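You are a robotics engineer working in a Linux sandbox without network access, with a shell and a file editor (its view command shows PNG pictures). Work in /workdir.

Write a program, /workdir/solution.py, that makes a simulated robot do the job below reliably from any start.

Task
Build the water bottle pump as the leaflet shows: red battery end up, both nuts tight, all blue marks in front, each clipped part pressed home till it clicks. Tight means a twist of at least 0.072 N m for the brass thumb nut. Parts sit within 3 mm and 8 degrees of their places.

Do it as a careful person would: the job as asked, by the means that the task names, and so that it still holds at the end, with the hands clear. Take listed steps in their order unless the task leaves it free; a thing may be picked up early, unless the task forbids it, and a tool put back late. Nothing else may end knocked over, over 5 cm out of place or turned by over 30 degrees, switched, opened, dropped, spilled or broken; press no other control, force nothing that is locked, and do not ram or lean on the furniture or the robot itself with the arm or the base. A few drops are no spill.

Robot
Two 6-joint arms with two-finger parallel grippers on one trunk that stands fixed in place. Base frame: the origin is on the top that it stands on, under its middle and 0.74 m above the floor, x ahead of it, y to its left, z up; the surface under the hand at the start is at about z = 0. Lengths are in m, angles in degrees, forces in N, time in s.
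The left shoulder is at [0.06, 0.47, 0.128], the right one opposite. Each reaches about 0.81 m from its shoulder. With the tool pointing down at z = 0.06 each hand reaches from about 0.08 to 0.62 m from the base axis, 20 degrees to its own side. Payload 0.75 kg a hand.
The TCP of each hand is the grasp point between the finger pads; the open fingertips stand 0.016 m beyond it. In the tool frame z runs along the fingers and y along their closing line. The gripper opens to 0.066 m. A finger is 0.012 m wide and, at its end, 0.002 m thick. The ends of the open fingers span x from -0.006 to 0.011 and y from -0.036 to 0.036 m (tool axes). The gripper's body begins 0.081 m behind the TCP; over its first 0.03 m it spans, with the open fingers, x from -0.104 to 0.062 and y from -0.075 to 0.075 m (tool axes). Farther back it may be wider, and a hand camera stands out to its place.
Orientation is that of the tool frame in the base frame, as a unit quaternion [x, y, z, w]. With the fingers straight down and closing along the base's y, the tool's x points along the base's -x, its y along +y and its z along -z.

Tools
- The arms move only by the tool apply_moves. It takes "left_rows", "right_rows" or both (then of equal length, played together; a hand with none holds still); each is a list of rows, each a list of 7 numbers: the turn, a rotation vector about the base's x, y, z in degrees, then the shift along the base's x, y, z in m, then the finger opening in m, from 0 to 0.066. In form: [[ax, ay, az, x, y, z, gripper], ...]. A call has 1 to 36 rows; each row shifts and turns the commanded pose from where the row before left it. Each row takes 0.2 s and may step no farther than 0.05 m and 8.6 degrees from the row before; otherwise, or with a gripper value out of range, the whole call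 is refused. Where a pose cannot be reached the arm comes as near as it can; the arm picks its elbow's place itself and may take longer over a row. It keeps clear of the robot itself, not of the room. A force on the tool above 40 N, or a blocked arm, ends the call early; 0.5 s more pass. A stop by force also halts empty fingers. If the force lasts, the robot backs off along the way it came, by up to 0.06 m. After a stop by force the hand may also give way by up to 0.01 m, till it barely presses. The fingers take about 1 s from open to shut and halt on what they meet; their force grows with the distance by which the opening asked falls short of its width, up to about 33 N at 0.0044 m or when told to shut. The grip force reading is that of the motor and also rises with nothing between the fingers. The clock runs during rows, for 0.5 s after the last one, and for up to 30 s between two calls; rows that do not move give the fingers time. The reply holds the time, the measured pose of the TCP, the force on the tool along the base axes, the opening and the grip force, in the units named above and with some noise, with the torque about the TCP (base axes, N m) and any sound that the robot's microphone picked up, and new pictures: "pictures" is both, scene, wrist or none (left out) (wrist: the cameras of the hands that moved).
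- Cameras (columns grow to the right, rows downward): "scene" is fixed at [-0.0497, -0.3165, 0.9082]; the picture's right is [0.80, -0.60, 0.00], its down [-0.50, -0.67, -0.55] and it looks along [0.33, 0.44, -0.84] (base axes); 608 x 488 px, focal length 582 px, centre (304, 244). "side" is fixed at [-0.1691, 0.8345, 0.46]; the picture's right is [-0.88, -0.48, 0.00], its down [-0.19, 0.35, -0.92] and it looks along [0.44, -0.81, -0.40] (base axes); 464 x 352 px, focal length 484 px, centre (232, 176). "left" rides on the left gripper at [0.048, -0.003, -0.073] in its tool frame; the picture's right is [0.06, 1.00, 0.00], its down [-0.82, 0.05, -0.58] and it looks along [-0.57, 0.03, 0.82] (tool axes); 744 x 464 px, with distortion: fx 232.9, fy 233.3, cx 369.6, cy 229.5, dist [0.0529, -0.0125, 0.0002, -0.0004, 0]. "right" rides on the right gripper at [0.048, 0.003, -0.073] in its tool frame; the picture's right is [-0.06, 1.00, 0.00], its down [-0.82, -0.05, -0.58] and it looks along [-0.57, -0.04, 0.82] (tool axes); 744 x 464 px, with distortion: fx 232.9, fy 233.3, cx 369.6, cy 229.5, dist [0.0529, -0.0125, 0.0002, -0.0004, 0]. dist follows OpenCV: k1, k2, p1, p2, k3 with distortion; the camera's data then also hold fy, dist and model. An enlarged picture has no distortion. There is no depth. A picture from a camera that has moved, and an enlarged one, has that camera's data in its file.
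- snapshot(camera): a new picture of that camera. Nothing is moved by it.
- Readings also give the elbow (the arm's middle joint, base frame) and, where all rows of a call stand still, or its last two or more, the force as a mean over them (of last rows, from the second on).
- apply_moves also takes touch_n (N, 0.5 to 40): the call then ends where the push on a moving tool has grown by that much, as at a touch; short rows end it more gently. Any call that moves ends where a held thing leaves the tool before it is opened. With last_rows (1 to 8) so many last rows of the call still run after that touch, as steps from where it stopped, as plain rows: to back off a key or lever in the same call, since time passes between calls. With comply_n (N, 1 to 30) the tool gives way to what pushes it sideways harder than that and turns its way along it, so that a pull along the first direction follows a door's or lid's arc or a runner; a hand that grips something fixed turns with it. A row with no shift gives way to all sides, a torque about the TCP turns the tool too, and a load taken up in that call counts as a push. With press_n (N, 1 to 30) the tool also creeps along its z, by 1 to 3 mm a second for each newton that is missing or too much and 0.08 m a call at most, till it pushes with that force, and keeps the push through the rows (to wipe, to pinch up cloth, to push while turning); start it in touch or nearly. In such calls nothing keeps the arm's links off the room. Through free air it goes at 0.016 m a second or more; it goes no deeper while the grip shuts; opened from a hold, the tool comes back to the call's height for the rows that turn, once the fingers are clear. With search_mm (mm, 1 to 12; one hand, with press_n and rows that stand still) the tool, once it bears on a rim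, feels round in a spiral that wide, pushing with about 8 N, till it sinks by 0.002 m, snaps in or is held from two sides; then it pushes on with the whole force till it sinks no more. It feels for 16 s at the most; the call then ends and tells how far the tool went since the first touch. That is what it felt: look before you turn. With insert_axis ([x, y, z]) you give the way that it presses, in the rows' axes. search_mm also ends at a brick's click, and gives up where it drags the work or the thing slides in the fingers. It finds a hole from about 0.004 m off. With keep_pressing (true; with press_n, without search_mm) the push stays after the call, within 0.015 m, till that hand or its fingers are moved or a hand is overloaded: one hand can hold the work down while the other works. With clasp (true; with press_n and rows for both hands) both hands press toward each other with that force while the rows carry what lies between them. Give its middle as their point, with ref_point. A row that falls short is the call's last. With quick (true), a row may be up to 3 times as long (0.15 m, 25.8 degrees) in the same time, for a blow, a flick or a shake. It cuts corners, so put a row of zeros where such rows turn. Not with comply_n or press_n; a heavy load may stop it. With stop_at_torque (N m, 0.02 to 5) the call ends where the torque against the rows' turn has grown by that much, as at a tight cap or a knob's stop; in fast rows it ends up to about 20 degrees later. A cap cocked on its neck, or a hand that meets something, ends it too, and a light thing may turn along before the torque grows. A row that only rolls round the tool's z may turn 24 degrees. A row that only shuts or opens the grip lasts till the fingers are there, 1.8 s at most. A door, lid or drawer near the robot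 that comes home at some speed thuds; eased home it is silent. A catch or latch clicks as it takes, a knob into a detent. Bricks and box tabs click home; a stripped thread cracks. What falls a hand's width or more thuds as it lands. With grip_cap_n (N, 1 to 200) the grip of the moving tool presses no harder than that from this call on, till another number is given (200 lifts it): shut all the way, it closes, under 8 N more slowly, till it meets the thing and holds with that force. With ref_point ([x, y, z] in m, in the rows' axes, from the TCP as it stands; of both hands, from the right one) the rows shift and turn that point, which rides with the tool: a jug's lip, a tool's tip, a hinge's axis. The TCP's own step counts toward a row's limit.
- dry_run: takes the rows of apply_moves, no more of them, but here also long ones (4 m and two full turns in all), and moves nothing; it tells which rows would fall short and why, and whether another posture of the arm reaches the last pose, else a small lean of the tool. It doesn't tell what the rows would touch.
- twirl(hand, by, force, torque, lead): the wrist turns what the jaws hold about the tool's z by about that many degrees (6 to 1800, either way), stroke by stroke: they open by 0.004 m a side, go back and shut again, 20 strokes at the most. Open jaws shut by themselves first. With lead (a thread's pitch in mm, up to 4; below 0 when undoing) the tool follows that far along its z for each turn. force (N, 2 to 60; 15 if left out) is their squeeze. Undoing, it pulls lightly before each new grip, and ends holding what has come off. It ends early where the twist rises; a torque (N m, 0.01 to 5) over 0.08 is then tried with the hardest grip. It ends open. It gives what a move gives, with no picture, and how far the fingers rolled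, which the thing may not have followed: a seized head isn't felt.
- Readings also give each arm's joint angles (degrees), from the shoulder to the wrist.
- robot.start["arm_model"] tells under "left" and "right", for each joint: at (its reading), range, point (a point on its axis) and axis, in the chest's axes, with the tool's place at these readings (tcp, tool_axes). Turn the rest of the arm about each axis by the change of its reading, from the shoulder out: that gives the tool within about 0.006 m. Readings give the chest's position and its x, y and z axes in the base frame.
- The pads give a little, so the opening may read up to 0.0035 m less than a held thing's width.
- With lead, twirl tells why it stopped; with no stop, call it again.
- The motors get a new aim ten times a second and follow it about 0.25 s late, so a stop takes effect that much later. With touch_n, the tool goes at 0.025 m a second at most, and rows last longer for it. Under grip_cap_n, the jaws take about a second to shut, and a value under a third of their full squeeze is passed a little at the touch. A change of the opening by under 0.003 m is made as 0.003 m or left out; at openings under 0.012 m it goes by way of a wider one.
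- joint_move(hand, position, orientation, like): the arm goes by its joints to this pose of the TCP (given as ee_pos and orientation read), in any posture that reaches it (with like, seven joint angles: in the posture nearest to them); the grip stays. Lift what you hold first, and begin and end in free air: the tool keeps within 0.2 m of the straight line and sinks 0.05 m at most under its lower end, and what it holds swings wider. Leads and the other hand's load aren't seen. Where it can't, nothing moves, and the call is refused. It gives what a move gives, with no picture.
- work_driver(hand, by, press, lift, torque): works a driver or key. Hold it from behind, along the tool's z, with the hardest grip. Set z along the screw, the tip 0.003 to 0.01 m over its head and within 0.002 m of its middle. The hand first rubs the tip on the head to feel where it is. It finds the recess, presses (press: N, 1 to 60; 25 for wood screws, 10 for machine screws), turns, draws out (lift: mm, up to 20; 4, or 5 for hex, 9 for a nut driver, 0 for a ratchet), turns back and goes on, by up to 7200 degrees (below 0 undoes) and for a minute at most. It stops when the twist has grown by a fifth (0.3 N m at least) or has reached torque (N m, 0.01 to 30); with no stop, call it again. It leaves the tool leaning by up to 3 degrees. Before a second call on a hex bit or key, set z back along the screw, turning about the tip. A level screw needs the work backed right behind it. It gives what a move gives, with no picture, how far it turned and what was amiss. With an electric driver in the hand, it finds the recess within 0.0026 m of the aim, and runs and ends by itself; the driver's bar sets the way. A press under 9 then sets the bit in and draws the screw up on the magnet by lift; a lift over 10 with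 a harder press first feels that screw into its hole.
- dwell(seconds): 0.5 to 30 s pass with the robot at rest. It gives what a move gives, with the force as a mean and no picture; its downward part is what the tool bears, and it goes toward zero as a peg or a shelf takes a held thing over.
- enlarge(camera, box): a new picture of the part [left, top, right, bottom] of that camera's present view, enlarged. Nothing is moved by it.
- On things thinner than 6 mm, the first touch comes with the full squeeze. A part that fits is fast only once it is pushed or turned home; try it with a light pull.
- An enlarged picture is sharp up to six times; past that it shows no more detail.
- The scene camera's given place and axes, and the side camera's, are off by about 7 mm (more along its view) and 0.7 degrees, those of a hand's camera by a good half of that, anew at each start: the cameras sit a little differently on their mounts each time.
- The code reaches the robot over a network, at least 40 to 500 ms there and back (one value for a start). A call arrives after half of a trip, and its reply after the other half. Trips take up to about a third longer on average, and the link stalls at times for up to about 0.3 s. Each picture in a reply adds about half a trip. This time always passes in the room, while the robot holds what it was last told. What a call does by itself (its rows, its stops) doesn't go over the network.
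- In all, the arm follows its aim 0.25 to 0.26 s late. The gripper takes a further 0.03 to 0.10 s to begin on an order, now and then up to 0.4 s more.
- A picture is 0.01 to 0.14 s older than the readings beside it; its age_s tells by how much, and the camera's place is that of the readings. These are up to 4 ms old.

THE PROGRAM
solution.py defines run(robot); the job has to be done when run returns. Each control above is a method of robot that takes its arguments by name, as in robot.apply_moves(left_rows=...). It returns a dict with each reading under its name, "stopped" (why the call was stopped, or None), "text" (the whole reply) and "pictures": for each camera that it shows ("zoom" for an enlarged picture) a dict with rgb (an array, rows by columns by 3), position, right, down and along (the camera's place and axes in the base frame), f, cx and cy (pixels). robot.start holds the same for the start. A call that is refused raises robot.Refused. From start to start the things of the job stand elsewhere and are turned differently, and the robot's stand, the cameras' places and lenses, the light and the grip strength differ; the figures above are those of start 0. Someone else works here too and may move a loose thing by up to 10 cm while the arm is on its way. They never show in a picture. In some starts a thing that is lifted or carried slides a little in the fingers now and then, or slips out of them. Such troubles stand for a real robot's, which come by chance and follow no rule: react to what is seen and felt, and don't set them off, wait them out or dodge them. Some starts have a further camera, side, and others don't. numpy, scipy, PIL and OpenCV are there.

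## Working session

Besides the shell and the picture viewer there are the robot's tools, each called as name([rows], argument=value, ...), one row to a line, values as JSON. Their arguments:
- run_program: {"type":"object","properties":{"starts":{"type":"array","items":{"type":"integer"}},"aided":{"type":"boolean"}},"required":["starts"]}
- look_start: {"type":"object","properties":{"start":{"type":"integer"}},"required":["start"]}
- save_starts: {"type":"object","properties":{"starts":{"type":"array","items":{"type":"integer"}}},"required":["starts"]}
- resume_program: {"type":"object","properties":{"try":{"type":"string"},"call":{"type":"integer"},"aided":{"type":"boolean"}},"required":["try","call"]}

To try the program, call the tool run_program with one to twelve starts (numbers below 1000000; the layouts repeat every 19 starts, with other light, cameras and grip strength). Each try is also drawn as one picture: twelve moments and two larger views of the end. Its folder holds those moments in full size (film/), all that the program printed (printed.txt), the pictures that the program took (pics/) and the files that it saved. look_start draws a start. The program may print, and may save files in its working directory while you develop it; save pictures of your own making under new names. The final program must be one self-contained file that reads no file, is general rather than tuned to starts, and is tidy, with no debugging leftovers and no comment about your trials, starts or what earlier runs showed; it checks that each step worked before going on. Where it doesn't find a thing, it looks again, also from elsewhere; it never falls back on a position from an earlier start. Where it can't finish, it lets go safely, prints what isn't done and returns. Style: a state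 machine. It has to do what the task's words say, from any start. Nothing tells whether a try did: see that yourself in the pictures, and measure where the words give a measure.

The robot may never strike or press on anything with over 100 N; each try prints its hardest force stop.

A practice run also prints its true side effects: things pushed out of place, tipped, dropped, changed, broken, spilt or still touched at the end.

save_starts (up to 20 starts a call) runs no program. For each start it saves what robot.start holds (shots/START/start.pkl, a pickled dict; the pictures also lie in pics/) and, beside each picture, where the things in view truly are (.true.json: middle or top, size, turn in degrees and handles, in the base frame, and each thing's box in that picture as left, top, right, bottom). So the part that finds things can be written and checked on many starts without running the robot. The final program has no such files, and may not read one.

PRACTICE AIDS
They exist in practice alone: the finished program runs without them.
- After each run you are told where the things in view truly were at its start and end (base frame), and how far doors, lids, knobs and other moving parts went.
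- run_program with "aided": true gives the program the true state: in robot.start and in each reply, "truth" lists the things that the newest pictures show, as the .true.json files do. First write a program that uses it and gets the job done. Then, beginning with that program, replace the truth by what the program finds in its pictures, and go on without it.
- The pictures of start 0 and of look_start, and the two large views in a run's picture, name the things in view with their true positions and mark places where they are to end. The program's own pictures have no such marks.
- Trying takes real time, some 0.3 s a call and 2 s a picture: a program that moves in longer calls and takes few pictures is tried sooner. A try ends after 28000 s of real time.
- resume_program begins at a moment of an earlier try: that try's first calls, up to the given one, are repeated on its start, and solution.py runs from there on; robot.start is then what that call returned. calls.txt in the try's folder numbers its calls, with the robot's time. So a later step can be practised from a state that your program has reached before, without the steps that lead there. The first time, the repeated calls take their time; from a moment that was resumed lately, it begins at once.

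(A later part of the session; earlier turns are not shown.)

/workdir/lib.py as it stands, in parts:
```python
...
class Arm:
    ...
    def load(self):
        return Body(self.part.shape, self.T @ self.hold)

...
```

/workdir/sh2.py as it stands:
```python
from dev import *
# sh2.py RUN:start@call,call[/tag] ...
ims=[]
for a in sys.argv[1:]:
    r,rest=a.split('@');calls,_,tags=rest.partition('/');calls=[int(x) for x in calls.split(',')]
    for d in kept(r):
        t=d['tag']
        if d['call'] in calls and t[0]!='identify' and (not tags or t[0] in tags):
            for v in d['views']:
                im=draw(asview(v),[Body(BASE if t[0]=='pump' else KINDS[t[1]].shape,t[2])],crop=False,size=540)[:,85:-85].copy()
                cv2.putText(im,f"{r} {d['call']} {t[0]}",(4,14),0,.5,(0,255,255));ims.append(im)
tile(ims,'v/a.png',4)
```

```bash
cd /workdir && cat src/e_arm.py
```

```text
# ---------------------------------------------------------------------------
# Arms: calibration of joints and camera, and moves that allow for sag and friction
# ---------------------------------------------------------------------------

WIDE_OPEN = 0.066
ROW_UNITS = np.repeat([DEG, 1], 3)
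FINGER = lofted((15.7, -2.8, 7.8, 0, 2), (0, -10.5, 11.5, 0.3, 8), (-20, -20, 18.5, 2.4, 16.5), (-48, -31, 28, 5, 26.5),
                (-78, -22, 19, 6, 26.5))
PALM = [lofted((-72, -37, 25, -80, 80), (-105, -37, 25, -80, 80)),
        lofted((-63, 38, 66, -15, 15), (-100, 20, 66, -15, 15), (-135, 0, 25, -15, 15)),
        lofted((-88, -112, -30, -28, 28), (-145, -122, -30, -28, 28)),
        lofted((-100, -42, 42, -42, 42), (-250, -42, 42, -42, 42))]


def fingers(opening):
    return [(FINGER + EY * opening / 2) * [1, side, 1] for side in (1, -1)]


@lru_cache(maxsize=None)
def hand_hulls(opening_mm):
    return Hulls(*fingers(opening_mm * MM), *PALM)


class Trouble(Exception):
    """A step did not work out."""


def carry_twist(lever):
    """The matrix that restates a twist about a point `lever` farther on."""
    matrix = np.eye(6)
    matrix[3:, :3] = np.cross(np.eye(3), lever).T
    return matrix


def paced(length, speed):
    """Marks along a way, one for each row, that close up toward its end."""
    left, step = [0.0], min(3 * MM, 0.2 * speed)
    while left[-1] + 1.7 * step < length or left[-1] + 0.2 * speed < length:
        left.append(left[-1] + step)
        step = min(2.5 * step, 0.2 * speed)
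    return length - np.array(left[::-1])


class Calibration:
    """The errors of an arm's joint zeros, of its stand and of its camera's mount."""

    DOUBT = np.r_[np.array([1, 0.6, 0.6, 3, 3, 3, 0.4, 0.4, 1.5]) * DEG, np.array([15, 15, 5]) * MM,
                  np.full(3, 0.5 * DEG), np.full(3, 5 * MM)]
    FLOOR = spread_of(0.06, 0.15)

    def __init__(self, chain, mount):
        self.chain, self.drawn_mount, self.sightings = chain, mount, []
        self.spread = np.diag(self.DOUBT ** 2)
        self.adopt(np.zeros(18))

    def adopt(self, errors):
        shoulder = shift(*self.chain.shoulder)
        self.errors, self.zeros = errors, errors[:6]
        self.stand = nudged(shoulder, errors[6:12]) @ inv(shoulder)
        self.mount = nudged(self.drawn_mount, errors[12:])

    def tool(self, q):
        return self.stand @ self.chain.forward(q + self.zeros)

    def influence(self, q, point):
        """How the errors move a frame at `point` that rides with the camera."""
        T = self.tool(q)
        return np.hstack([carry_twist(point - T[:3, 3]) @ self.chain.jacobian(q + self.zeros),
                          carry_twist(point - self.chain.shoulder),
                          carry_twist(point - apply(T, self.mount[:3, 3])) @ np.kron(np.eye(2), T[:3, :3])])

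    def doubt(self, q, point):
        J = self.influence(q, point)
        return J @ self.spread @ J.T + self.FLOOR

    def add(self, q, seen, known, spread):
        """Learn from a thing whose pose is `known` and that the camera has `seen` in its own frame."""
        self.sightings.append((q, seen, known, inv(spread + self.FLOOR)))
        for trust in (1e6, 1e6, 100, 20, 20):
            H = np.diag(self.DOUBT ** -2)
            g = -H @ self.errors
            for q, seen, known, weight in self.sightings:
                miss = twist_between(self.tool(q) @ self.mount @ seen, known)
                weight = weight / (1 + miss @ weight @ miss / trust)
                J = self.influence(q, known[:3, 3])
                H, g = H + J.T @ weight @ J, g + J.T @ weight @ miss
            self.adopt(self.errors + np.linalg.solve(H, g))
        self.spread = inv(H)


class Arm:
    SAG = np.array([0, 2.4, 2.3, 5, 2, 0]) * DEG
    FRICTION = np.array([0.31, 0.1, 0.1, 0.2, 0.17, 0.25]) * DEG
    LOAD_FRICTION = np.array([0, 1.3, 1.4, 0, 0, 0]) * DEG
    STIFFNESS = np.array([150, 320, 300, 25, 75, 20])

    def __init__(self, robot, name):
        start = robot.start
        self.robot, self.name = robot, name
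        self.chain = Chain(start["arm_model"][name], np.array(start["chest position"]))
        self.lens, self.grey, self.heard = start["pictures"][name], 0.0, ""
        self.note(start)
        self.calibration = Calibration(self.chain, inv(self.chain.forward(self.q)) @ camera_pose(self.lens))
        self.aim, self.goal, self.astray, self.opening, self.rows = self.q, self.q, True, WIDE_OPEN, []
        self.remainder, self.trim, self.lessons, self.snags = np.zeros(6), np.zeros(6), 0, []
        self.part, self.hold, self.grasp = None, None, None

    def note(self, reply):
        R = Rotation.from_quat(reply[self.name + "_orientation"]).as_matrix()
        self.q = self.chain.inverse(pose(R, reply[self.name + "_ee_pos"]))
        self.width, self.force, self.torque = (np.array(reply[f"{self.name}_{key}"])[()]
                                               for key in ("grip_width", "contact_force", "ft_torque"))
        self.reply = reply
        self.heard += reply.get("heard", "")

    @property
    def T(self):
        return self.calibration.tool(self.q)

    @property
    def camera(self):
        return self.T @ self.calibration.mount

    @property
    def hand(self):
        return Body(hand_hulls(round(self.width / MM)), self.T)

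    @property
    def clicked(self):
        return "snap" in self.heard or "click" in self.heard

    @property
    def load(self):
        return Body(self.part.shape, self.T @ self.hold)

    def forearm(self, q):
        """Points along the forearm's axis."""
        points = apply(self.calibration.stand, self.chain.links(q + self.calibration.zeros)[1])
        return np.linspace(points[2], points[3], 8)

    def joints(self, T):
        """The readings at which the tool has the pose (or poses) T, and the room that the joints have there."""
        q = self.chain.inverse(inv(self.calibration.stand) @ T)
        read = q - self.calibration.zeros
        return read, np.minimum(self.chain.room(read), q[..., 2] - self.chain.crook - 6 * DEG)

    def snag_costs(self, tools):
        """What speaks against tool poses like those at which the arm has had trouble."""
        aparts = [(((tools - snag) / [0.5, 0.5, 0.5, 0.06]) ** 2).sum(-2) for snag in self.snags]
        return sum(0.6 * np.exp(-apart.sum(-1)) + 0.2 * np.exp(-apart[..., 3]) for apart in aparts)

    def play(self, q):
        """The middle and the half width of the band in which the joints may rest beside their aims."""
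        T, points, axes = self.chain.links(q)
        levers = (np.cross(EZ, apply(T, -0.1 * EZ) - points) * axes).sum(1)
        return self.SAG * levers + self.trim, self.FRICTION + self.LOAD_FRICTION * np.abs(levers)

    def aim_for(self, q, ways=0):
        sag, friction = self.play(q)
        return q - sag + ways * friction

    def rows_to(self, start, aim):
        step = twist_between(self.chain.forward(start), self.chain.forward(aim))
        only_rolls = (start == aim)[:5].all()
        if norm(step[:3]) > (23 if only_rolls else 8.5) * DEG or norm(step[3:]) > 0.049:
            return self.rows_to(start, (start + aim) / 2) + self.rows_to((start + aim) / 2, aim)
        # The robot rounds each row; what that takes off is carried over to the next.
        steps = self.remainder + step / ROW_UNITS
        row = np.r_[steps[:3].round(2), steps[3:].round(4)]
        self.remainder = steps - row
        return [[*row.tolist(), float(self.opening)]]

    def queue(self, aims):
        """Add a row for each of some joint aims to those that are to be played."""
        for aim in aims:
            self.rows += self.rows_to(self.aim, aim)
            self.aim = aim

    def send(self, aims, **options):
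        self.queue(aims)
        rows, self.rows = self.rows, []
        for first in range(0, len(rows), 36):
            self.note(self.robot.apply_moves(**{self.name + "_rows": rows[first:first + 36]}, **options))
            if self.reply["stopped"] or "out of reach" in self.reply["text"]:
                self.aim, self.astray = self.aim_for(self.q), True
                raise Trouble(self.reply["stopped"] or f"the {self.name} arm has fallen short")

    def take_aim(self):
        """Make the commanded pose known by commanding the present one; only in free air."""
        aim = self.aim_for(self.q)
        T = self.chain.forward(aim)
        self.note(self.robot.joint_move(hand=self.name, position=T[:3, 3].tolist(), like=self.chain.to_reading(aim),
                                        orientation=Rotation.from_matrix(T[:3, :3]).as_quat().tolist()))
        self.aim, self.astray = aim, False

    def follow(self, path, speed=0.22):
        """Go through joint readings, slowing down toward the last."""
        self.trim, self.lessons, self.goal = np.zeros(6), 0, path[-1]
        if self.astray:
            self.take_aim()
        path = np.array([self.q, *path])
        legs = np.diff(path, axis=0)
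        twists = np.array([self.chain.jacobian(q + leg / 2) @ leg for q, leg in zip(path, legs)])
        marks = np.r_[0, np.cumsum(np.maximum(norm(twists[:, 3:]), 0.32 * norm(twists[:, :3])) + 1e-9)]
        aims = []
        for mark in paced(marks[-1], speed):
            i = min(np.searchsorted(marks, mark), len(legs)) - 1
            q = path[i] + legs[i] * (mark - marks[i]) / (marks[i + 1] - marks[i])
            aims.append(self.aim_for(q, np.sign(legs[i])))
        self.send(aims + aims[-1:])

    def slide(self, move, speed=0.08, first=np.zeros(6), point=FINGERTIP, free=True):
        """Move a point of the tool by the twist `first` at once and then by `move` in a straight line."""
        T, q, aims = nudged(self.chain.forward(self.aim), first * [1, 1, 1, 0, 0, 0]), self.q, []
        aim, start = self.chain.inverse(T), apply(self.T, point) + first[3:]
        for mark in [*paced(norm(move), speed), norm(move)]:
            (sag, friction), tool = self.play(q), self.calibration.tool(q)
            J = (carry_twist(tool[:3, :3] @ point) @ self.chain.jacobian(q + self.calibration.zeros))[3:]
            steer = inv(self.chain.jacobian(aim))[:, 3:]
            wanted, across = start + mark * unit(move) - apply(tool, point), unit(J[:, 0])
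            lead = np.zeros(3)
            if abs(wanted @ across) < 0.25 * MM:
                wanted -= across * (wanted @ across)
                lead = across * (q - sag - aim)[0] / (steer[0] @ across)
            for _ in range(200):
                rest = aim + steer @ lead + sag
                miss = wanted - J @ (np.clip(q, rest - friction, rest + friction) - q)
                if norm(miss) < 0.15 * MM:
                    break
                lead += 0.5 * miss
                if norm(lead) > 0.1:
                    raise Trouble(f"the {self.name} arm is at the end of its reach")
            T = shift(*lead) @ T
            aim = self.chain.inverse(T)
            q = np.clip(q, aim + sag - friction, aim + sag + friction)
            aims.append(aim)
        self.send(aims)
        if free:
            self.lessons += 1
            self.trim += (self.q - q) / min(self.lessons + 0.3, 3)

    def approach(self, goal, way, stops, point=FINGERTIP):
        """Bring the tool toward a pose along a line, correcting one of its points at each distance (mm) in `stops`."""
        for left in np.array(stops) * MM:
            miss = apply(goal, point) - left * way - apply(self.T, point)
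            askew = twist_between(self.T, goal)[:3]
            askew *= self.lessons == 1 and norm(askew) > 0.7 * DEG
            self.slide(way * (miss @ way), first=np.r_[askew, miss - way * (miss @ way)], point=point)
            trace("  approach", left / MM, (apply(self.T, point) - apply(goal, point) + left * way) / MM, twist_between(goal, self.T)[:3] / DEG, self.force)
            miss = apply(goal, point) - left * way - apply(self.T, point)
            if self.lessons > 1 and norm(miss - way * min(miss @ way, 0)) > 7 * MM:
                raise Trouble(f"the {self.name} hand has met something")

    def bear_down(self, T, force):
        """Push the fingertips down with a force, at the height that they have, over their place in the pose T."""
        T = shift(z=(apply(self.T, FINGERTIP) - apply(T, FINGERTIP))[2]) @ T
        q = self.joints(T)[0]
        J = carry_twist(T[:3, :3] @ FINGERTIP) @ self.chain.jacobian(q + self.calibration.zeros)
        give = -force * J[5] / self.STIFFNESS
        self.send(list(np.linspace(self.aim, self.aim_for(q, np.tanh(give / self.play(q)[1])) + give, 4)[1:]))

    def nudge(self, move):
        """Begin the next move by drawing the fingertips a little aside; it takes a roll to shake them there."""
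        J = (carry_twist(self.T[:3, :3] @ FINGERTIP) @ self.chain.jacobian(self.q + self.calibration.zeros))[3:]
        give = (J / self.STIFFNESS * [0, 1, 1, 1, 1, 0]).T
        self.queue([self.aim + give @ np.linalg.solve(J @ give, move)])

    def relax(self):
        """Begin the next move by no longer pushing on anything."""
        self.queue([self.aim_for(self.q)])

    def roll_to(self, roll, rows=1, **options):
        self.send([np.r_[self.aim[:5], step] for step in np.linspace(self.aim[5], roll, rows + 1)[1:]], **options)

    def grip(self, opening, wait=True):
        self.opening = opening
        (self.send if wait else self.queue)([self.aim])

    def wait(self, seconds):
        self.note(self.robot.dwell(seconds=seconds))

    def view(self, points):
        """An enlarged picture of the hand's camera that just holds the points, with the fingers masked."""
        lens, local = self.lens, apply(inv(self.camera), points)
        rays = local[:, :2] / np.maximum(local[:, 2:], 0.01)
        square = np.minimum((rays ** 2).sum(1, keepdims=True), 4)
        bulge = 1 + lens["dist"][0] * square + lens["dist"][1] * square ** 2
        pixels = rays * bulge * lens["f"] + [lens["cx"], lens["cy"]]
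        full = np.array(lens["rgb"].shape[1::-1])
        size = np.clip(np.ptp(pixels, axis=0), full[1] / 6, full)
        corner = np.clip((pixels.min(0) + pixels.max(0) - size) / 2, 0, full - size)
        for _ in range(4):
            before = self.T[:3, 3]
            picture = self.robot.enlarge(camera=self.name,
                                         box=np.r_[corner, corner + size].tolist())["pictures"]["zoom"]
            self.q = self.chain.inverse(camera_pose(picture) @ inv(self.calibration.drawn_mount))
            if norm(self.T[:3, 3] - before) < 0.8 * MM:
                break
        masks = [np.vstack([ball(corner, 0.6 * MM) for corner in apply(self.T, finger)])
                 for finger in fingers(self.width)]
        return View(picture, self.camera, masks, self.grey)
```

```bash
cd /workdir && cat src/c_tkinds.py; grep -n "SPOUT" -A14 src/c_parts.py | head -70
```

```text
FINGERTIP = np.array([2.5, 0, 15.7]) * MM
DOWN = np.diag([-1.0, 1.0, -1.0])


@dataclass(eq=False)
class Grasp:
    """The tool's pose in a part's frame; only a `final` grasp will do for fitting the part."""
    T: np.ndarray
    width: float
    cost: float
    final: bool

    @property
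    def is_pinch(self):
        return self.width < 5.5 * MM


def grasps(point, width, bites, pitches, facings=(0,), final=True, offset=2, axis=EZ, cost=0.0):
    """Grasps of a point (mm) that the fingertips pass by each bite, pitched either way from an axis."""
    return [Grasp(pose(swing(EZ, axis), np.array(point) * MM) @ turn(EZ, facing) @ turn(EY, pitch) @ pose(DOWN)
                  @ shift(-offset * MM, 0, bite * MM - FINGERTIP[2]), width * MM, cost + 0.25 * rank, final)
            for rank, bite in enumerate(bites) for facing in facings
            for pitch in sorted({*pitches, *np.negative(pitches)})]


def pinches(*settings):
    """Grasps of the shell's wall at its round sides, each by its pitch and the fingertips' x and depth (mm).

    They go only so deep that the inner finger, which widens toward its root, stays clear of the rim."""
    return [Grasp(way_round @ shift(0, 44.5 * MM, SHELL.high[2]) @ turn(EZ, facing) @ shift(x * MM, 0, -depth * MM)
                  @ turn(EY, pitch) @ pose(DOWN) @ shift(*-FINGERTIP), 5 * MM, 0.12 * rank, False)
            for rank, (pitch, x, depth) in enumerate(settings) for facing in (0, 180) for way_round in SHELL_TURNS]


@dataclass(eq=False)
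class Kind:
    """What there is to know of a kind of part.

    `cue` is the paint that gives it away (None: only its edges do), `tilts` are the ways in which it may be found,
    `rests` those in which it may be put down, and `entry` is how far above its seat (mm) it first meets the pump.
    A part that clips in has `pushes`, the ways of setting the fingertips on it.
    Some parts can be `passed` from hand to hand."""
    shape: Shape
    cue: str
    tilts: tuple
    rests: tuple
    entry: float
    grasps: list
    pushes: list = ()
    round: bool = True
    passed: bool = False


def pushes(height, opening, facings=(0,)):
    return grasps((0, 0, height), opening, (0,), (0, 10), facings, offset=2.5)


def asides(heights, width, bites, ends=None):
    """Grasps for turning a round part over or getting it out of a corner: at each height, or else by its ends."""
    choices = [grasp for rank, height in enumerate(heights)
               for grasp in grasps((0, 0, height), width, bites, TURNING, final=False, cost=0.3 * (rank > 0))]
    if ends:
        choices += grasps((0, 0, np.mean(ends)), np.ptp(ends), (2, -2), (0,), (0, 180), final=False, axis=EY, cost=0.3)
    return choices


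FLATS, BROADSIDES = (90, 270), (0, 15, 35, 145, 165, 180, 195, 215, 325, 345)
UPRIGHT, TURNING = (0, 15, 30, 45), (40, 50, 70, 90, 110, 130, 140, 165)
KINDS = dict(
    valve=Kind(VALVE, "red", (0, 25, 90, 180), (0, 90, 180), 6.1,
               grasps((0, 0, 9.5), 15, (3,), UPRIGHT) + asides((6,), 15, (3,))),
    battery=Kind(BATTERY, "red", (0, 90, 180), (0, 90), 14,
                 grasps((0, 0, 54), 17.8, (7, 3.5), UPRIGHT) + asides((32, 16, 48), 17.8, (4,))),
    head=Kind(HEAD, "cream", (0, 25, 90, 155, 180), (0, 90, 180), 8.5,
              grasps((0, 0, 13), 26, (7, 4), UPRIGHT) + asides((11,), 26, (7, 3), (0, 22.1)), pushes(22.1, 16)),
    motor=Kind(MOTOR, None, (0, 90, 180), (90, 180), 5.4,
               grasps((0, 0, 26), 24, (7, 4), UPRIGHT) + asides((22, 13, 31), 24, (6, 3), (0, 38.8)), pushes(38.8, 13)),
    spacer=Kind(SPACER, None, (0, 90), (0, 90), 77,
                grasps((0, 0, 57), 11.9, (7, 3), (0, 15, 30)) + asides((45, 22), 11.9, (3.5, 2))),
    circuit=Kind(CIRCUIT, "green", (0,), (0,), 10,
                 grasps((0, 0, 0.8), 40.1, (7, 0.5), (0, 15), FLATS)
                 + grasps((0, 0, 6), 13.8, (3,), (0, 20), (0, 180), final=False), round=False),
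    nut=Kind(NUT, "brass", (0, 90), (0, 90), 8.5,
             grasps((0, 0, 6), 14.5, (4,), (0,), offset=0)
             + grasps((0, 0, 6.5), 14.5, (3, 1.5), (0, 20, 40, 50), final=False)
             + asides((5,), 14.5, (3, 1.5))),
    shell=Kind(SHELL, "dark", (0, -90), (0, 180), 85,
               grasps((0, 0, 82), 57, (7,), UPRIGHT, FLATS)
               + grasps((0, 0, 14), 57, (7,), (135, 150), FLATS, final=False)
               + pinches((-40, 7.5, 7.4), (30, -7, 6.7), (-46, 7.9, 5.3),
                         (38, -7.6, 4), (-54, 9.5, 3), (46, -9.8, 2.4)),
               pushes(94.4, 64, (56, 124, 236, 304)), round=False, passed=True),
    lid=Kind(LID, "dark", (0, 180), (0,), 5.9,
             grasps((0, 0, 12), 57, (2.5,), (0, 15, 30), FLATS), pushes(18, 34, FLATS), round=False),
    spout=Kind(SPOUT, None, (0, 90, -90, 130, -130), (90, -90), 7.75,
               grasps((0, 0, 31), 6.9, (4,), (0, 15, 30), (90,))
               + grasps((0, 0, 31), 6.9, (4,), (0, 15, 30), (270,), cost=0.3)
               + grasps((0, 0, 32), 6.9, (4,), (45,), FLATS)
               + grasps((0, 0, 13), 14.7, (4.5, 3), (90, 105, 120), BROADSIDES, final=False)
               + grasps((0, 38, 46.3), 6.9, (3.5, 1.8), (45, 65, 85, 125), BROADSIDES, final=False, axis=SPOUT_ARM),
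               grasps((0, 0, 30), 6.9, (4,), (0,), FLATS, offset=0), round=False, passed=True),
    ring=Kind(RING, "sky", (0, 25, 90), (0,), 8.3, grasps((0, 0, 5), 32, (3, 1.8), UPRIGHT)),
    key=Kind(KEY, None, (0, 30, 90, 180), (0, 90, 180), 5.5,
             grasps((0, 0, 10), 23.5, (2.5, 1.5), UPRIGHT) + asides((10, 6.5), 23.5, (3,)), pushes(14, 13)))

# The leaflet's steps: each part and its seat in the base's frame.
STEPS = [("valve", 11, 41), ("battery", -15.5, 40.1), ("head", 11, 46.5), ("motor", 11, 63.2), ("spacer", 34, 39.95),
         ("spacer", -34, 39.95), ("circuit", 0, 107.4), ("nut", 34, 109), ("nut", -34, 109), ("shell", 0, 33.95),
         ("lid", 0, 122.45), ("spout", 26, 140.7), ("ring", -16, 140.45), ("key", -16, 143.25)]


@dataclass(eq=False)
class Part(Body):
    """A part of the kit; its pose is None while it is not known."""
    name: str
    seat: np.ndarray
    pushed: int = 0
    strokes: int = 0
    secured: bool = False
    fitted: bool = False
    mark_seen: bool = False

    @property
    def kind(self):
        return KINDS[self.name]
32:SPOUT_LINE = [(0, 0, 23.9), (0, 0, 35.3), (0, 2.5, 40.1), (0, 7.1, 42.65), (0, 56.3, 48.5), (0, 60.8, 47.6),
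33-              (0, 64.5, 44.2), (0, 70.4, 29.45)]
34:SPOUT_ARM = unit(np.subtract(SPOUT_LINE[4], SPOUT_LINE[3]))
35:SPOUT = Shape(filled([(2.75, 0.1), (3.82, 1.2), (3.82, 7)], "steel"),
36-              filled([(7.33, 7), (7.33, 23.9)], "dark", step=0.6),
37:              *(bar(a, b, 3.47, "steel") for a, b in zip(SPOUT_LINE, SPOUT_LINE[1:])))
38-CIRCUIT = Shape(
39-    block((21.9, 79.9, 1.6), (0, 0, 0), "green"), *(block((9.1, 40.1, 1.6), (x, 0, 0), "green") for x in (-15.5, 15.5)),
40-    block((13.8, 13.8, 8.6), (0, 0, 1.6), "dark"), block((8.2, 14.1, 0.3), (-16, 0, 6.2), "blue"),
41-    filled([(3.05, 10.2), (3.05, 11.7)], "red"), *(tube(3, 3.01, 0, 1.6, "green", at=(0, y, 0)) for y in (-34, 34)))
42-BOARD_TOP = 9 * MM
43-BOARD = Shape(block((269.7, 619.7, 8.7), (-20, 0, -9), "board", step=6))
44-HOLDERS = [Shape(solid) for solid in (
45-    tube(9.55, 13, 0.4, 11, "dark", at=(-35, 100, 0)), tube(4.55, 13.05, 0.4, 7, "dark", at=(-105, 225, 0)),
46-    tube(3.7, 10.5, 0.4, 8, "dark", at=(-105, -245, 0)), tube(4.3, 9.4, 0.2, 8.8, "dark", at=(50, -283, 0)),
47-    block((15.8, 6, 43.6), (50, -246, 0), "dark", step=2), tube(35, 35.95, 0, 13, "dark", step=2),
48-    *(block((31.6, 7.1, 11.8), (50, y, 0), "dark", step=2) for y in (141.8, 188.2)),
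49-    *(block((8.9, 33.5, 28.5), (x, 0, 0), "dark", step=2) for x in (-33.4, 33.4)))]
```

```bash
cd /workdir && cat go.sh; cat mk.sh; cat exp/all.py; ls exp; ls runs/054_start161 | head -100 | tr '\n' ' '; sed -n 772,790p runs/054_start161/calls.txt | cut -c1-300
```

```text
#!/bin/bash
# go.sh RUN CALL 'python statement' [exp files]
cd /workdir; d=$(python3 -c "from dev import rundir;print(rundir('$1'))")
cat > exp/go.py <<EOF
@guarded
def run(robot):
    c=restore(${CLS:-Job},Rec(robot),'$d/ck_$2.pkl')
    $3
EOF
shift 3; ./mk.sh "$@" exp/go.py; echo $d; date
#!/bin/bash
# mk.sh exp/x.py : library + dev helpers + experiment
cd /workdir; cat src/*.py devhead.py "$@" > solution.py; python3 -m py_compile solution.py; cat src/*.py > lib.py
@guarded
def run(robot):
    job = Job(Rec(robot))
    job.work(job.getting_ready)
all.py
calib.py
drop.py
dry.py
flip.py
go.py
grip.py
ins.py
jm.py
quant.py
rolltest.py
s2.py
settle.py
sp.py
survey.py
sysid.py
calls.txt ck_0.pkl ck_106.pkl ck_108.pkl ck_113.pkl ck_118.pkl ck_128.pkl ck_145.pkl ck_147.pkl ck_152.pkl ck_157.pkl ck_167.pkl ck_185.pkl ck_190.pkl ck_195.pkl ck_209.pkl ck_213.pkl ck_223.pkl ck_234.pkl ck_238.pkl ck_249.pkl ck_272.pkl ck_276.pkl ck_281.pkl ck_286.pkl ck_296.pkl ck_319.pkl ck_321.pkl ck_326.pkl ck_331.pkl ck_341.pkl ck_368.pkl ck_370.pkl ck_376.pkl ck_381.pkl ck_391.pkl ck_406.pkl ck_408.pkl ck_413.pkl ck_417.pkl ck_428.pkl ck_442.pkl ck_444.pkl ck_449.pkl ck_496.pkl ck_501.pkl ck_511.pkl ck_525.pkl ck_527.pkl ck_533.pkl ck_57.pkl ck_583.pkl ck_588.pkl ck_599.pkl ck_613.pkl ck_621.pkl ck_633.pkl ck_652.pkl ck_673.pkl ck_678.pkl ck_683.pkl ck_699.pkl ck_704.pkl ck_714.pkl ck_726.pkl ck_730.pkl ck_735.pkl ck_739.pkl ck_749.pkl ck_76.pkl ck_766.pkl ck_782.pkl ck_786.pkl ck_791.pkl ck_795.pkl ck_805.pkl ck_81.pkl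 ck_819.pkl ck_821.pkl ck_826.pkl ck_830.pkl ck_840.pkl ck_852.pkl ck_856.pkl ck_861.pkl ck_91.pkl film film.png log.txt pics printed.txt rec.pkl solution.py views.pkl 772 1420.4 s apply_moves
773 1420.5 s enlarge
774 1420.6 s enlarge
775 1422.4 s apply_moves
776 1423.4 s apply_moves
777 1424.4 s apply_moves
778 1425.6 s apply_moves
779 1426.6 s apply_moves
780 1427.5 s apply_moves
781 1428.5 s apply_moves
782 1429.7 s apply_moves
783 1430.8 s apply_moves
784 1432.0 s apply_moves
785 1433.4 s apply_moves
786 1434.8 s apply_moves
787 1438.6 s apply_moves
788 1441.2 s apply_moves
789 1441.3 s enlarge
790 1446.6 s apply_moves
```

```bash
cd /workdir && cat src/i_handle.py
```

```text
# ---------------------------------------------------------------------------
# Handling: taking parts up and putting them down
# ---------------------------------------------------------------------------

# By their odds: how far a part may have turned (degrees) and moved (mm) in the fingers, and how far (mm) it is sought.
SLIDES = {1.2: (3, 0.6, 3), 1.15: (0.3, 1.5, 4), 1: (8, 3, 8)}
# The other hand's view is trusted less on a nut, which the fingers mostly hide, and not on the shell's heading.
TRUST = dict(nut=0.4, shell=[1, 1, 0, 1, 1, 1])


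class Handler(Scout):
    def clear_distance(self, arm, tool, way, least):
        """How far the tool has to go from a pose along a way to be well clear of things, as far as the arm reaches."""
        obstacles, distances = self.obstacles([arm.part], arm), np.r_[least / 2, least + np.arange(0, 0.1, 0.008)]
        joints, room = arm.joints(np.array([shift(*distance * way) @ tool for distance in distances]))
        distances = distances[np.minimum.accumulate(room) > 0]
        gaps = [obstacles.arm_gap(arm, q) for q in joints[:len(distances)]]
        while len(gaps) > 2 and gaps[-1] < min(max(gaps[1:]), 0.018) - 2 * MM:
            gaps, distances = gaps[:-1], distances[:-1]
        gaps = np.minimum.accumulate((gaps - 0.08 * distances)[::-1])[::-1] + 0.08 * distances
        return max(zip(np.minimum(gaps, 8 * MM) - 0.03 * distances - (distances < least), distances), default=(0, 0))[1]

    def stand_by(self, arm, tool, offset):
        """Travel to a pose but for an offset; a pose to which there is no way is shunned from then on."""
        if not self.travel(arm, [arm.joints(shift(*offset) @ tool)[0]], must=False):
            arm.snags += 3 * [tool]
            raise Trouble(f"the {arm.name} arm has no clear way")

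    def close_in(self, arm, tool, way, least, stop):
        """Travel to where the hand is clear before a pose, and go on along the way till `stop` is left."""
        self.park(self.other(arm))
        distance = self.clear_distance(arm, tool, -way, least)
        self.stand_by(arm, tool, -distance * way)
        stops = np.linspace(max(distance - 0.008, stop), stop, 1 + max(0, int((distance - stop + 0.006) / 0.018)))
        arm.approach(tool, way, stops / MM)

    def back_off(self, arm, way, least):
        arm.slide(self.clear_distance(arm, arm.T, way, least) * way, free=False)

    def take(self, part, touch):
        """Grip a part, after a last look whether it is still there, and lift it or have the other hand let go."""
        arm, giver, grasp, part.T = touch.arm, self.other(touch.arm), touch.grasp, touch.T
        arm.opening, way = touch.opening, touch.tool[:3, 2]
        self.close_in(arm, touch.tool, way, STANDOFF, 0.024)
        view = arm.view(ball(part.middle, part.shape.radius + 6 * MM))
        fit = fit_part([view], part.shape, part.T, spread_of(0.3, 0.4), 2 * MM, self.screens(arm, [part]))
        trace("last look", part.name, fit.score, fit.count, twist_between(part.T, fit.T) / UNITS)
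        keep([view], "last", part.name, fit.T)
        if fit.score > 0.3:
            part.T = fit.T
        elif fit.count > 25:
            raise Trouble(f"the {part.name} has been moved")
        goal = part.T @ grasp.T
        arm.approach(goal, way, [15, 9, 4, 0])
        for _ in range(3):
            if (apply(goal, FINGERTIP) - apply(arm.T, FINGERTIP)) @ way > 0.8 * MM:
                arm.approach(goal, way, [-0.4])
        arm.relax()
        arm.grip(0)
        trace("gripped", arm.width / MM, grasp.width / MM, arm.reply[arm.name + "_grip_force"])
        if arm.width < 0.5 * MM or abs(arm.width - grasp.width + MM) > 3.2 * MM:
            arm.grip(touch.opening)
            self.back_off(arm, -way, 0.02)
            raise Trouble(f"the fingers missed the {part.name}")
        # The closing fingers centre the part and square it up; the rest of the hand's offset stays.
        offset = twist_between(shift(*FINGERTIP), inv(arm.T) @ goal @ shift(*FINGERTIP)) * [0, 1, 0, 1, 0, 1]
        arm.part, arm.grasp = part, grasp
        arm.hold = nudged(shift(*FINGERTIP), offset) @ shift(*-FINGERTIP) @ inv(grasp.T)
        if giver.part:
            self.let_go(giver)
        else:
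            self.back_off(arm, EZ, 0.02)
        self.measure_hold(arm)

    def measure_hold(self, arm, views=()):
        """Find how the part sits in the fingers, where it may have slid; views of the other hand have the last word."""
        part = arm.part
        if arm.width < 0.5 * MM:
            raise Trouble(f"the {part.name} has slipped out of the fingers")
        own = arm.view(ball(arm.load.middle, part.shape.radius + 7 * MM))
        askew, lever = 5 if arm.grasp.is_pinch else 1, arm.load.middle - apply(arm.T, FINGERTIP - 4 * MM * EZ)
        fits = [fit_part([own], part.shape, arm.load.T,
                         spread_of([askew, turned, askew / 2], [moved, 0.3, moved], arm.T[:3, :3], lever),
                         reach * MM, [], guesses=4 * reach) for turned, moved, reach in SLIDES.values()]
        merits, seconds = np.array([odds * merit(fit) for odds, fit in zip(SLIDES, fits)]), fits
        if views:
            screens = self.screens(self.other(arm), [])
            seconds = [max((fit_part(views[::way], part.shape, fit.T, spread_of(1.5, 1.2), 5 * MM, screens, guesses=6)
                            for way in (1, -1)), key=merit) for fit in fits]
            merits *= [merit(fit) for fit in seconds]
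        first, second = fits[merits.argmax()], seconds[merits.argmax()]
        T = nudged(first.T, twist_between(first.T, second.T) * TRUST.get(part.name, 1))
        trace("gauge" if views else "hold", part.name, merits / merits[0], second.score, second.count, twist_between(arm.hold, inv(arm.T) @ T) / UNITS, arm.width / MM)
        keep([*views, own], "gauge" if views else "hold", part.name, T)
        arm.hold = inv(arm.T) @ T

    def let_go(self, arm):
        """Open the fingers so that they have as much room inside as outside, and draw the hand back."""
        obstacles, way = self.obstacles([arm.part], arm), [arm.T @ shift(z=-back * MM) for back in (4, 12, 24)]

        def merit_of(opening):
            gap = min(obstacles.hand_gap(T, opening, 0.01) for T in way)
            return min(gap, (opening - arm.width) / 2) + 0.1 * opening

        arm.relax()
        arm.grip(max(np.clip(arm.width + np.array([6, 9, 13, 20]) * MM, 0.013, WIDE_OPEN), key=merit_of))
        if arm.part:
            arm.part.T, arm.part = arm.load.T, None
        self.back_off(arm, -arm.T[:3, 2], 0.02)

    def sink(self, arm, point, place, enough=-2.5 * MM):
        """Lower a point of the tool toward a place till it bears on something or is low enough; tell its height."""
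        step, free = 4 * MM, None
        while True:
            miss = place - apply(arm.T, point)
            arm.slide(-step * EZ, 0.03, np.r_[0, 0, 0, miss[:2], 0], point, free=False)
            height = apply(arm.T, point)[2] - place[2]
            advance = -miss[2] - height
            free = arm.force[2] if free is None else free
            trace("  sink", step / MM, (apply(arm.T, point) - place) / MM, arm.force, arm.heard)
            if height < enough or arm.force[2] > free + 8 or advance < 1.2 * MM and step > 6 * MM:
                return height
            step = 6.5 * MM if advance < 1.2 * MM else np.clip(min(1.5 * advance, height), 4 * MM, 9 * MM)

    def put_down(self, touch):
        arm = touch.arm
        self.close_in(arm, touch.tool, -EZ, 0.02, 0.012)
        self.measure_hold(arm)
        goal = touch.T @ inv(arm.hold)
        arm.approach(goal, -EZ, [8, 5, 2])
        self.sink(arm, FINGERTIP, apply(goal, FINGERTIP))
        self.let_go(arm)

    def shove(self, part, touch, move, T):
        """Push a part over the board with the fingertips, which are shut if it could get between them."""
        arm, start = touch.arm, part.T
        arm.opening = touch.opening if part.shape.radius > 0.015 else 0.0
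        self.close_in(arm, touch.tool, touch.tool[:3, 2], STANDOFF, 0)
        part.T = T
        arm.approach(shift(*move) @ start @ touch.grasp.T, unit(move),
                     np.linspace(norm(move) / MM, 0, 2 + int(norm(move) / 0.02)))
        self.back_off(arm, -arm.T[:3, 2], 0.02)

    def hand_over(self, given, taken):
        giver, part = given.arm, given.arm.part
        self.park(taken.arm)
        self.stand_by(giver, given.tool, np.zeros(3))
        views = self.close_ups(taken.arm, giver.load, giver.load.middle, part.shape.radius + 0.012, steep=False)
        self.measure_hold(giver, views)
        taken.T = giver.load.T
        self.take(part, taken)
```

```bash
cd /workdir && cat devhead.py; python3 -c "
import pickle
R=pickle.load(open('runs/054_start161/rec.pkl','rb'))
print(type(R),len(R))
for r in R[779:786]: print(str(r)[:900]);print()
"
```

```text
# ---- development only ----
import pickle as _pk, time as _tm, sys as _sys
cv2.setNumThreads(1)
_LOG = open('log.txt', 'w', buffering=1)
_NOW = [0, 0]
UNITS = np.array([DEG] * 3 + [MM] * 3)
def log(*a):
    print(f'[{_NOW[0]} {_NOW[1]:.0f}s cpu{_tm.process_time():.0f}]', *[np.round(x, 2).tolist() if isinstance(x, np.ndarray) else round(float(x), 3) if isinstance(x, (float, np.floating)) else x for x in a], file=_LOG)
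trace = log
class Rec:
    def __init__(s, robot):
        s._r = robot; s.start = robot.start; s.Refused = robot.Refused
        s._f = open('rec.pkl', 'wb'); s.n = 0; s.spent = {}; s.truth = {}
        s._put('start', {}, robot.start)
    def _put(s, name, kw, r):
        s.last = r
        if "left_ee_pos" in r: s.full = r
        r = dict(r)
        _NOW[:] = s.n, r.get('time_s', _NOW[1])
        r['pictures'] = {c: dict(p, rgb=None) for c, p in r.get('pictures', {}).items()}
        _pk.dump((name, kw, r), s._f); s._f.flush()
    def __getattr__(s, name):
        f = getattr(s._r, name)
        def call(**kw):
            t = _tm.time()
            r = f(**kw)
            s.n += 1
            c = s.spent.setdefault(name, [0, 0]); c[0] += 1; c[1] = round(c[1] + _tm.time() - t, 2)
            s._put(name, kw, r)
            if r.get('stopped') or 'heard' in r or name not in ('apply_moves', 'enlarge') or len(kw) > 1 and name == 'apply_moves':
                log('   >', name, {k: v for k, v in kw.items() if 'rows' not in k and k not in ('position', 'like', 'orientation')}, r.get('stopped'), [l for l in r['text'].splitlines() if not l.startswith(('left_', 'right_', 'chest', 'time_s'))])
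            return r
        return call
_VIEWS = open('views.pkl', 'wb')
def keep(views, *tag):
    _pk.dump(dict(tag=tag, call=_NOW[0], views=[dict(T=v.T, f=v.f, centre=v.centre, grey=v.grey, png=cv2.imencode('.png', v.rgb)[1], clear=cv2.imencode('.png', (v.clear * 255).astype(np.uint8))[1], tag=tag) for v in views]), _VIEWS); _VIEWS.flush()
_SKIP = ("force", "torque", 'robot', 'arms', 'parts', 'fixtures', 'zones', 'chain', 'calibration', 'part', 'reply', 'q', 'width', 'shape')
def checkpoint(c, name):
    own = lambda o: {k: v for k, v in vars(o).items() if k not in _SKIP and type(v).__module__ in ('builtins', 'numpy') and not callable(v)}
    _pk.dump(dict(reply={k: v for k, v in c.robot.full.items() if k not in ("pictures", "truth")}, cell=own(c), base=c.base.T if c.fixtures else None, parts=[own(p) for p in c.parts], arms=[(dict(own(a), grasp=a.grasp and vars(a.grasp)), own(a.calibration), vars(a.chain), a.part and c.parts.index(a.part)) for a in c.arms]), open(f'ck_{_NOW[0]}.pkl', 'wb'))
    return ''
def restore(cls, robot, path):
    d = _pk.load(open(path, 'rb'))
    s0 = _pk.load(open('/workdir/shots/1/start.pkl', 'rb'))
    robot.start = {**s0, **robot.start, 'arm_model': s0['arm_model'], 'pictures': s0['pictures']}
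    robot.n = _NOW[0] = int(path.split('_')[-1][:-4])
    c = cls(robot); vars(c).update(d['cell']); c.lay_out(c.frame); c.fence(CLUTTER)
    if d.get('base') is not None: c.base.T = d['base']
    for p, v in zip(c.parts, d['parts']): vars(p).update(v, seat=p.seat)
    for a, (v, w, ch, i) in zip(c.arms, d['arms']):
        vars(a).update(v); vars(a.calibration).update(w); vars(a.chain).update(ch); a.grasp = a.grasp and Grasp(**a.grasp); a.note(robot.start); a.part = None if i is None else c.parts[i]
    return c
def guarded(f):
    def g(robot):
        import traceback
        try: f(robot)
        except Exception as e:
            log(traceback.format_exc()); print('EXC', repr(e)[:150])
    return g
def describe(t):
    if t is None: return 'held'
    z = t.tool[:3, 2]; x = t.tool[:3, 0]
    return f"{t.arm.name[0]}({t.tool[0,3]*100:.0f},{t.tool[1,3]*100:.0f} t{angle(z,-EZ)/DEG:.0f}@{np.arctan2(z[1],z[0])/DEG:.0f} x@{np.arctan2(x[1],x[0])/DEG:.0f} p{angle(t.grasp.T[:3,2],-EZ)/DEG:.0f} c{t.grasp.cost} o{(t.opening-t.grasp.width)*500:.1f})"
<class 'tuple'> 3
```

```bash
cd /workdir && export OMP_NUM_THREADS=1 OPENBLAS_NUM_THREADS=1 && python3 sh2.py 54:161@774,791/gauge,result
```

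```text
(no output)
```

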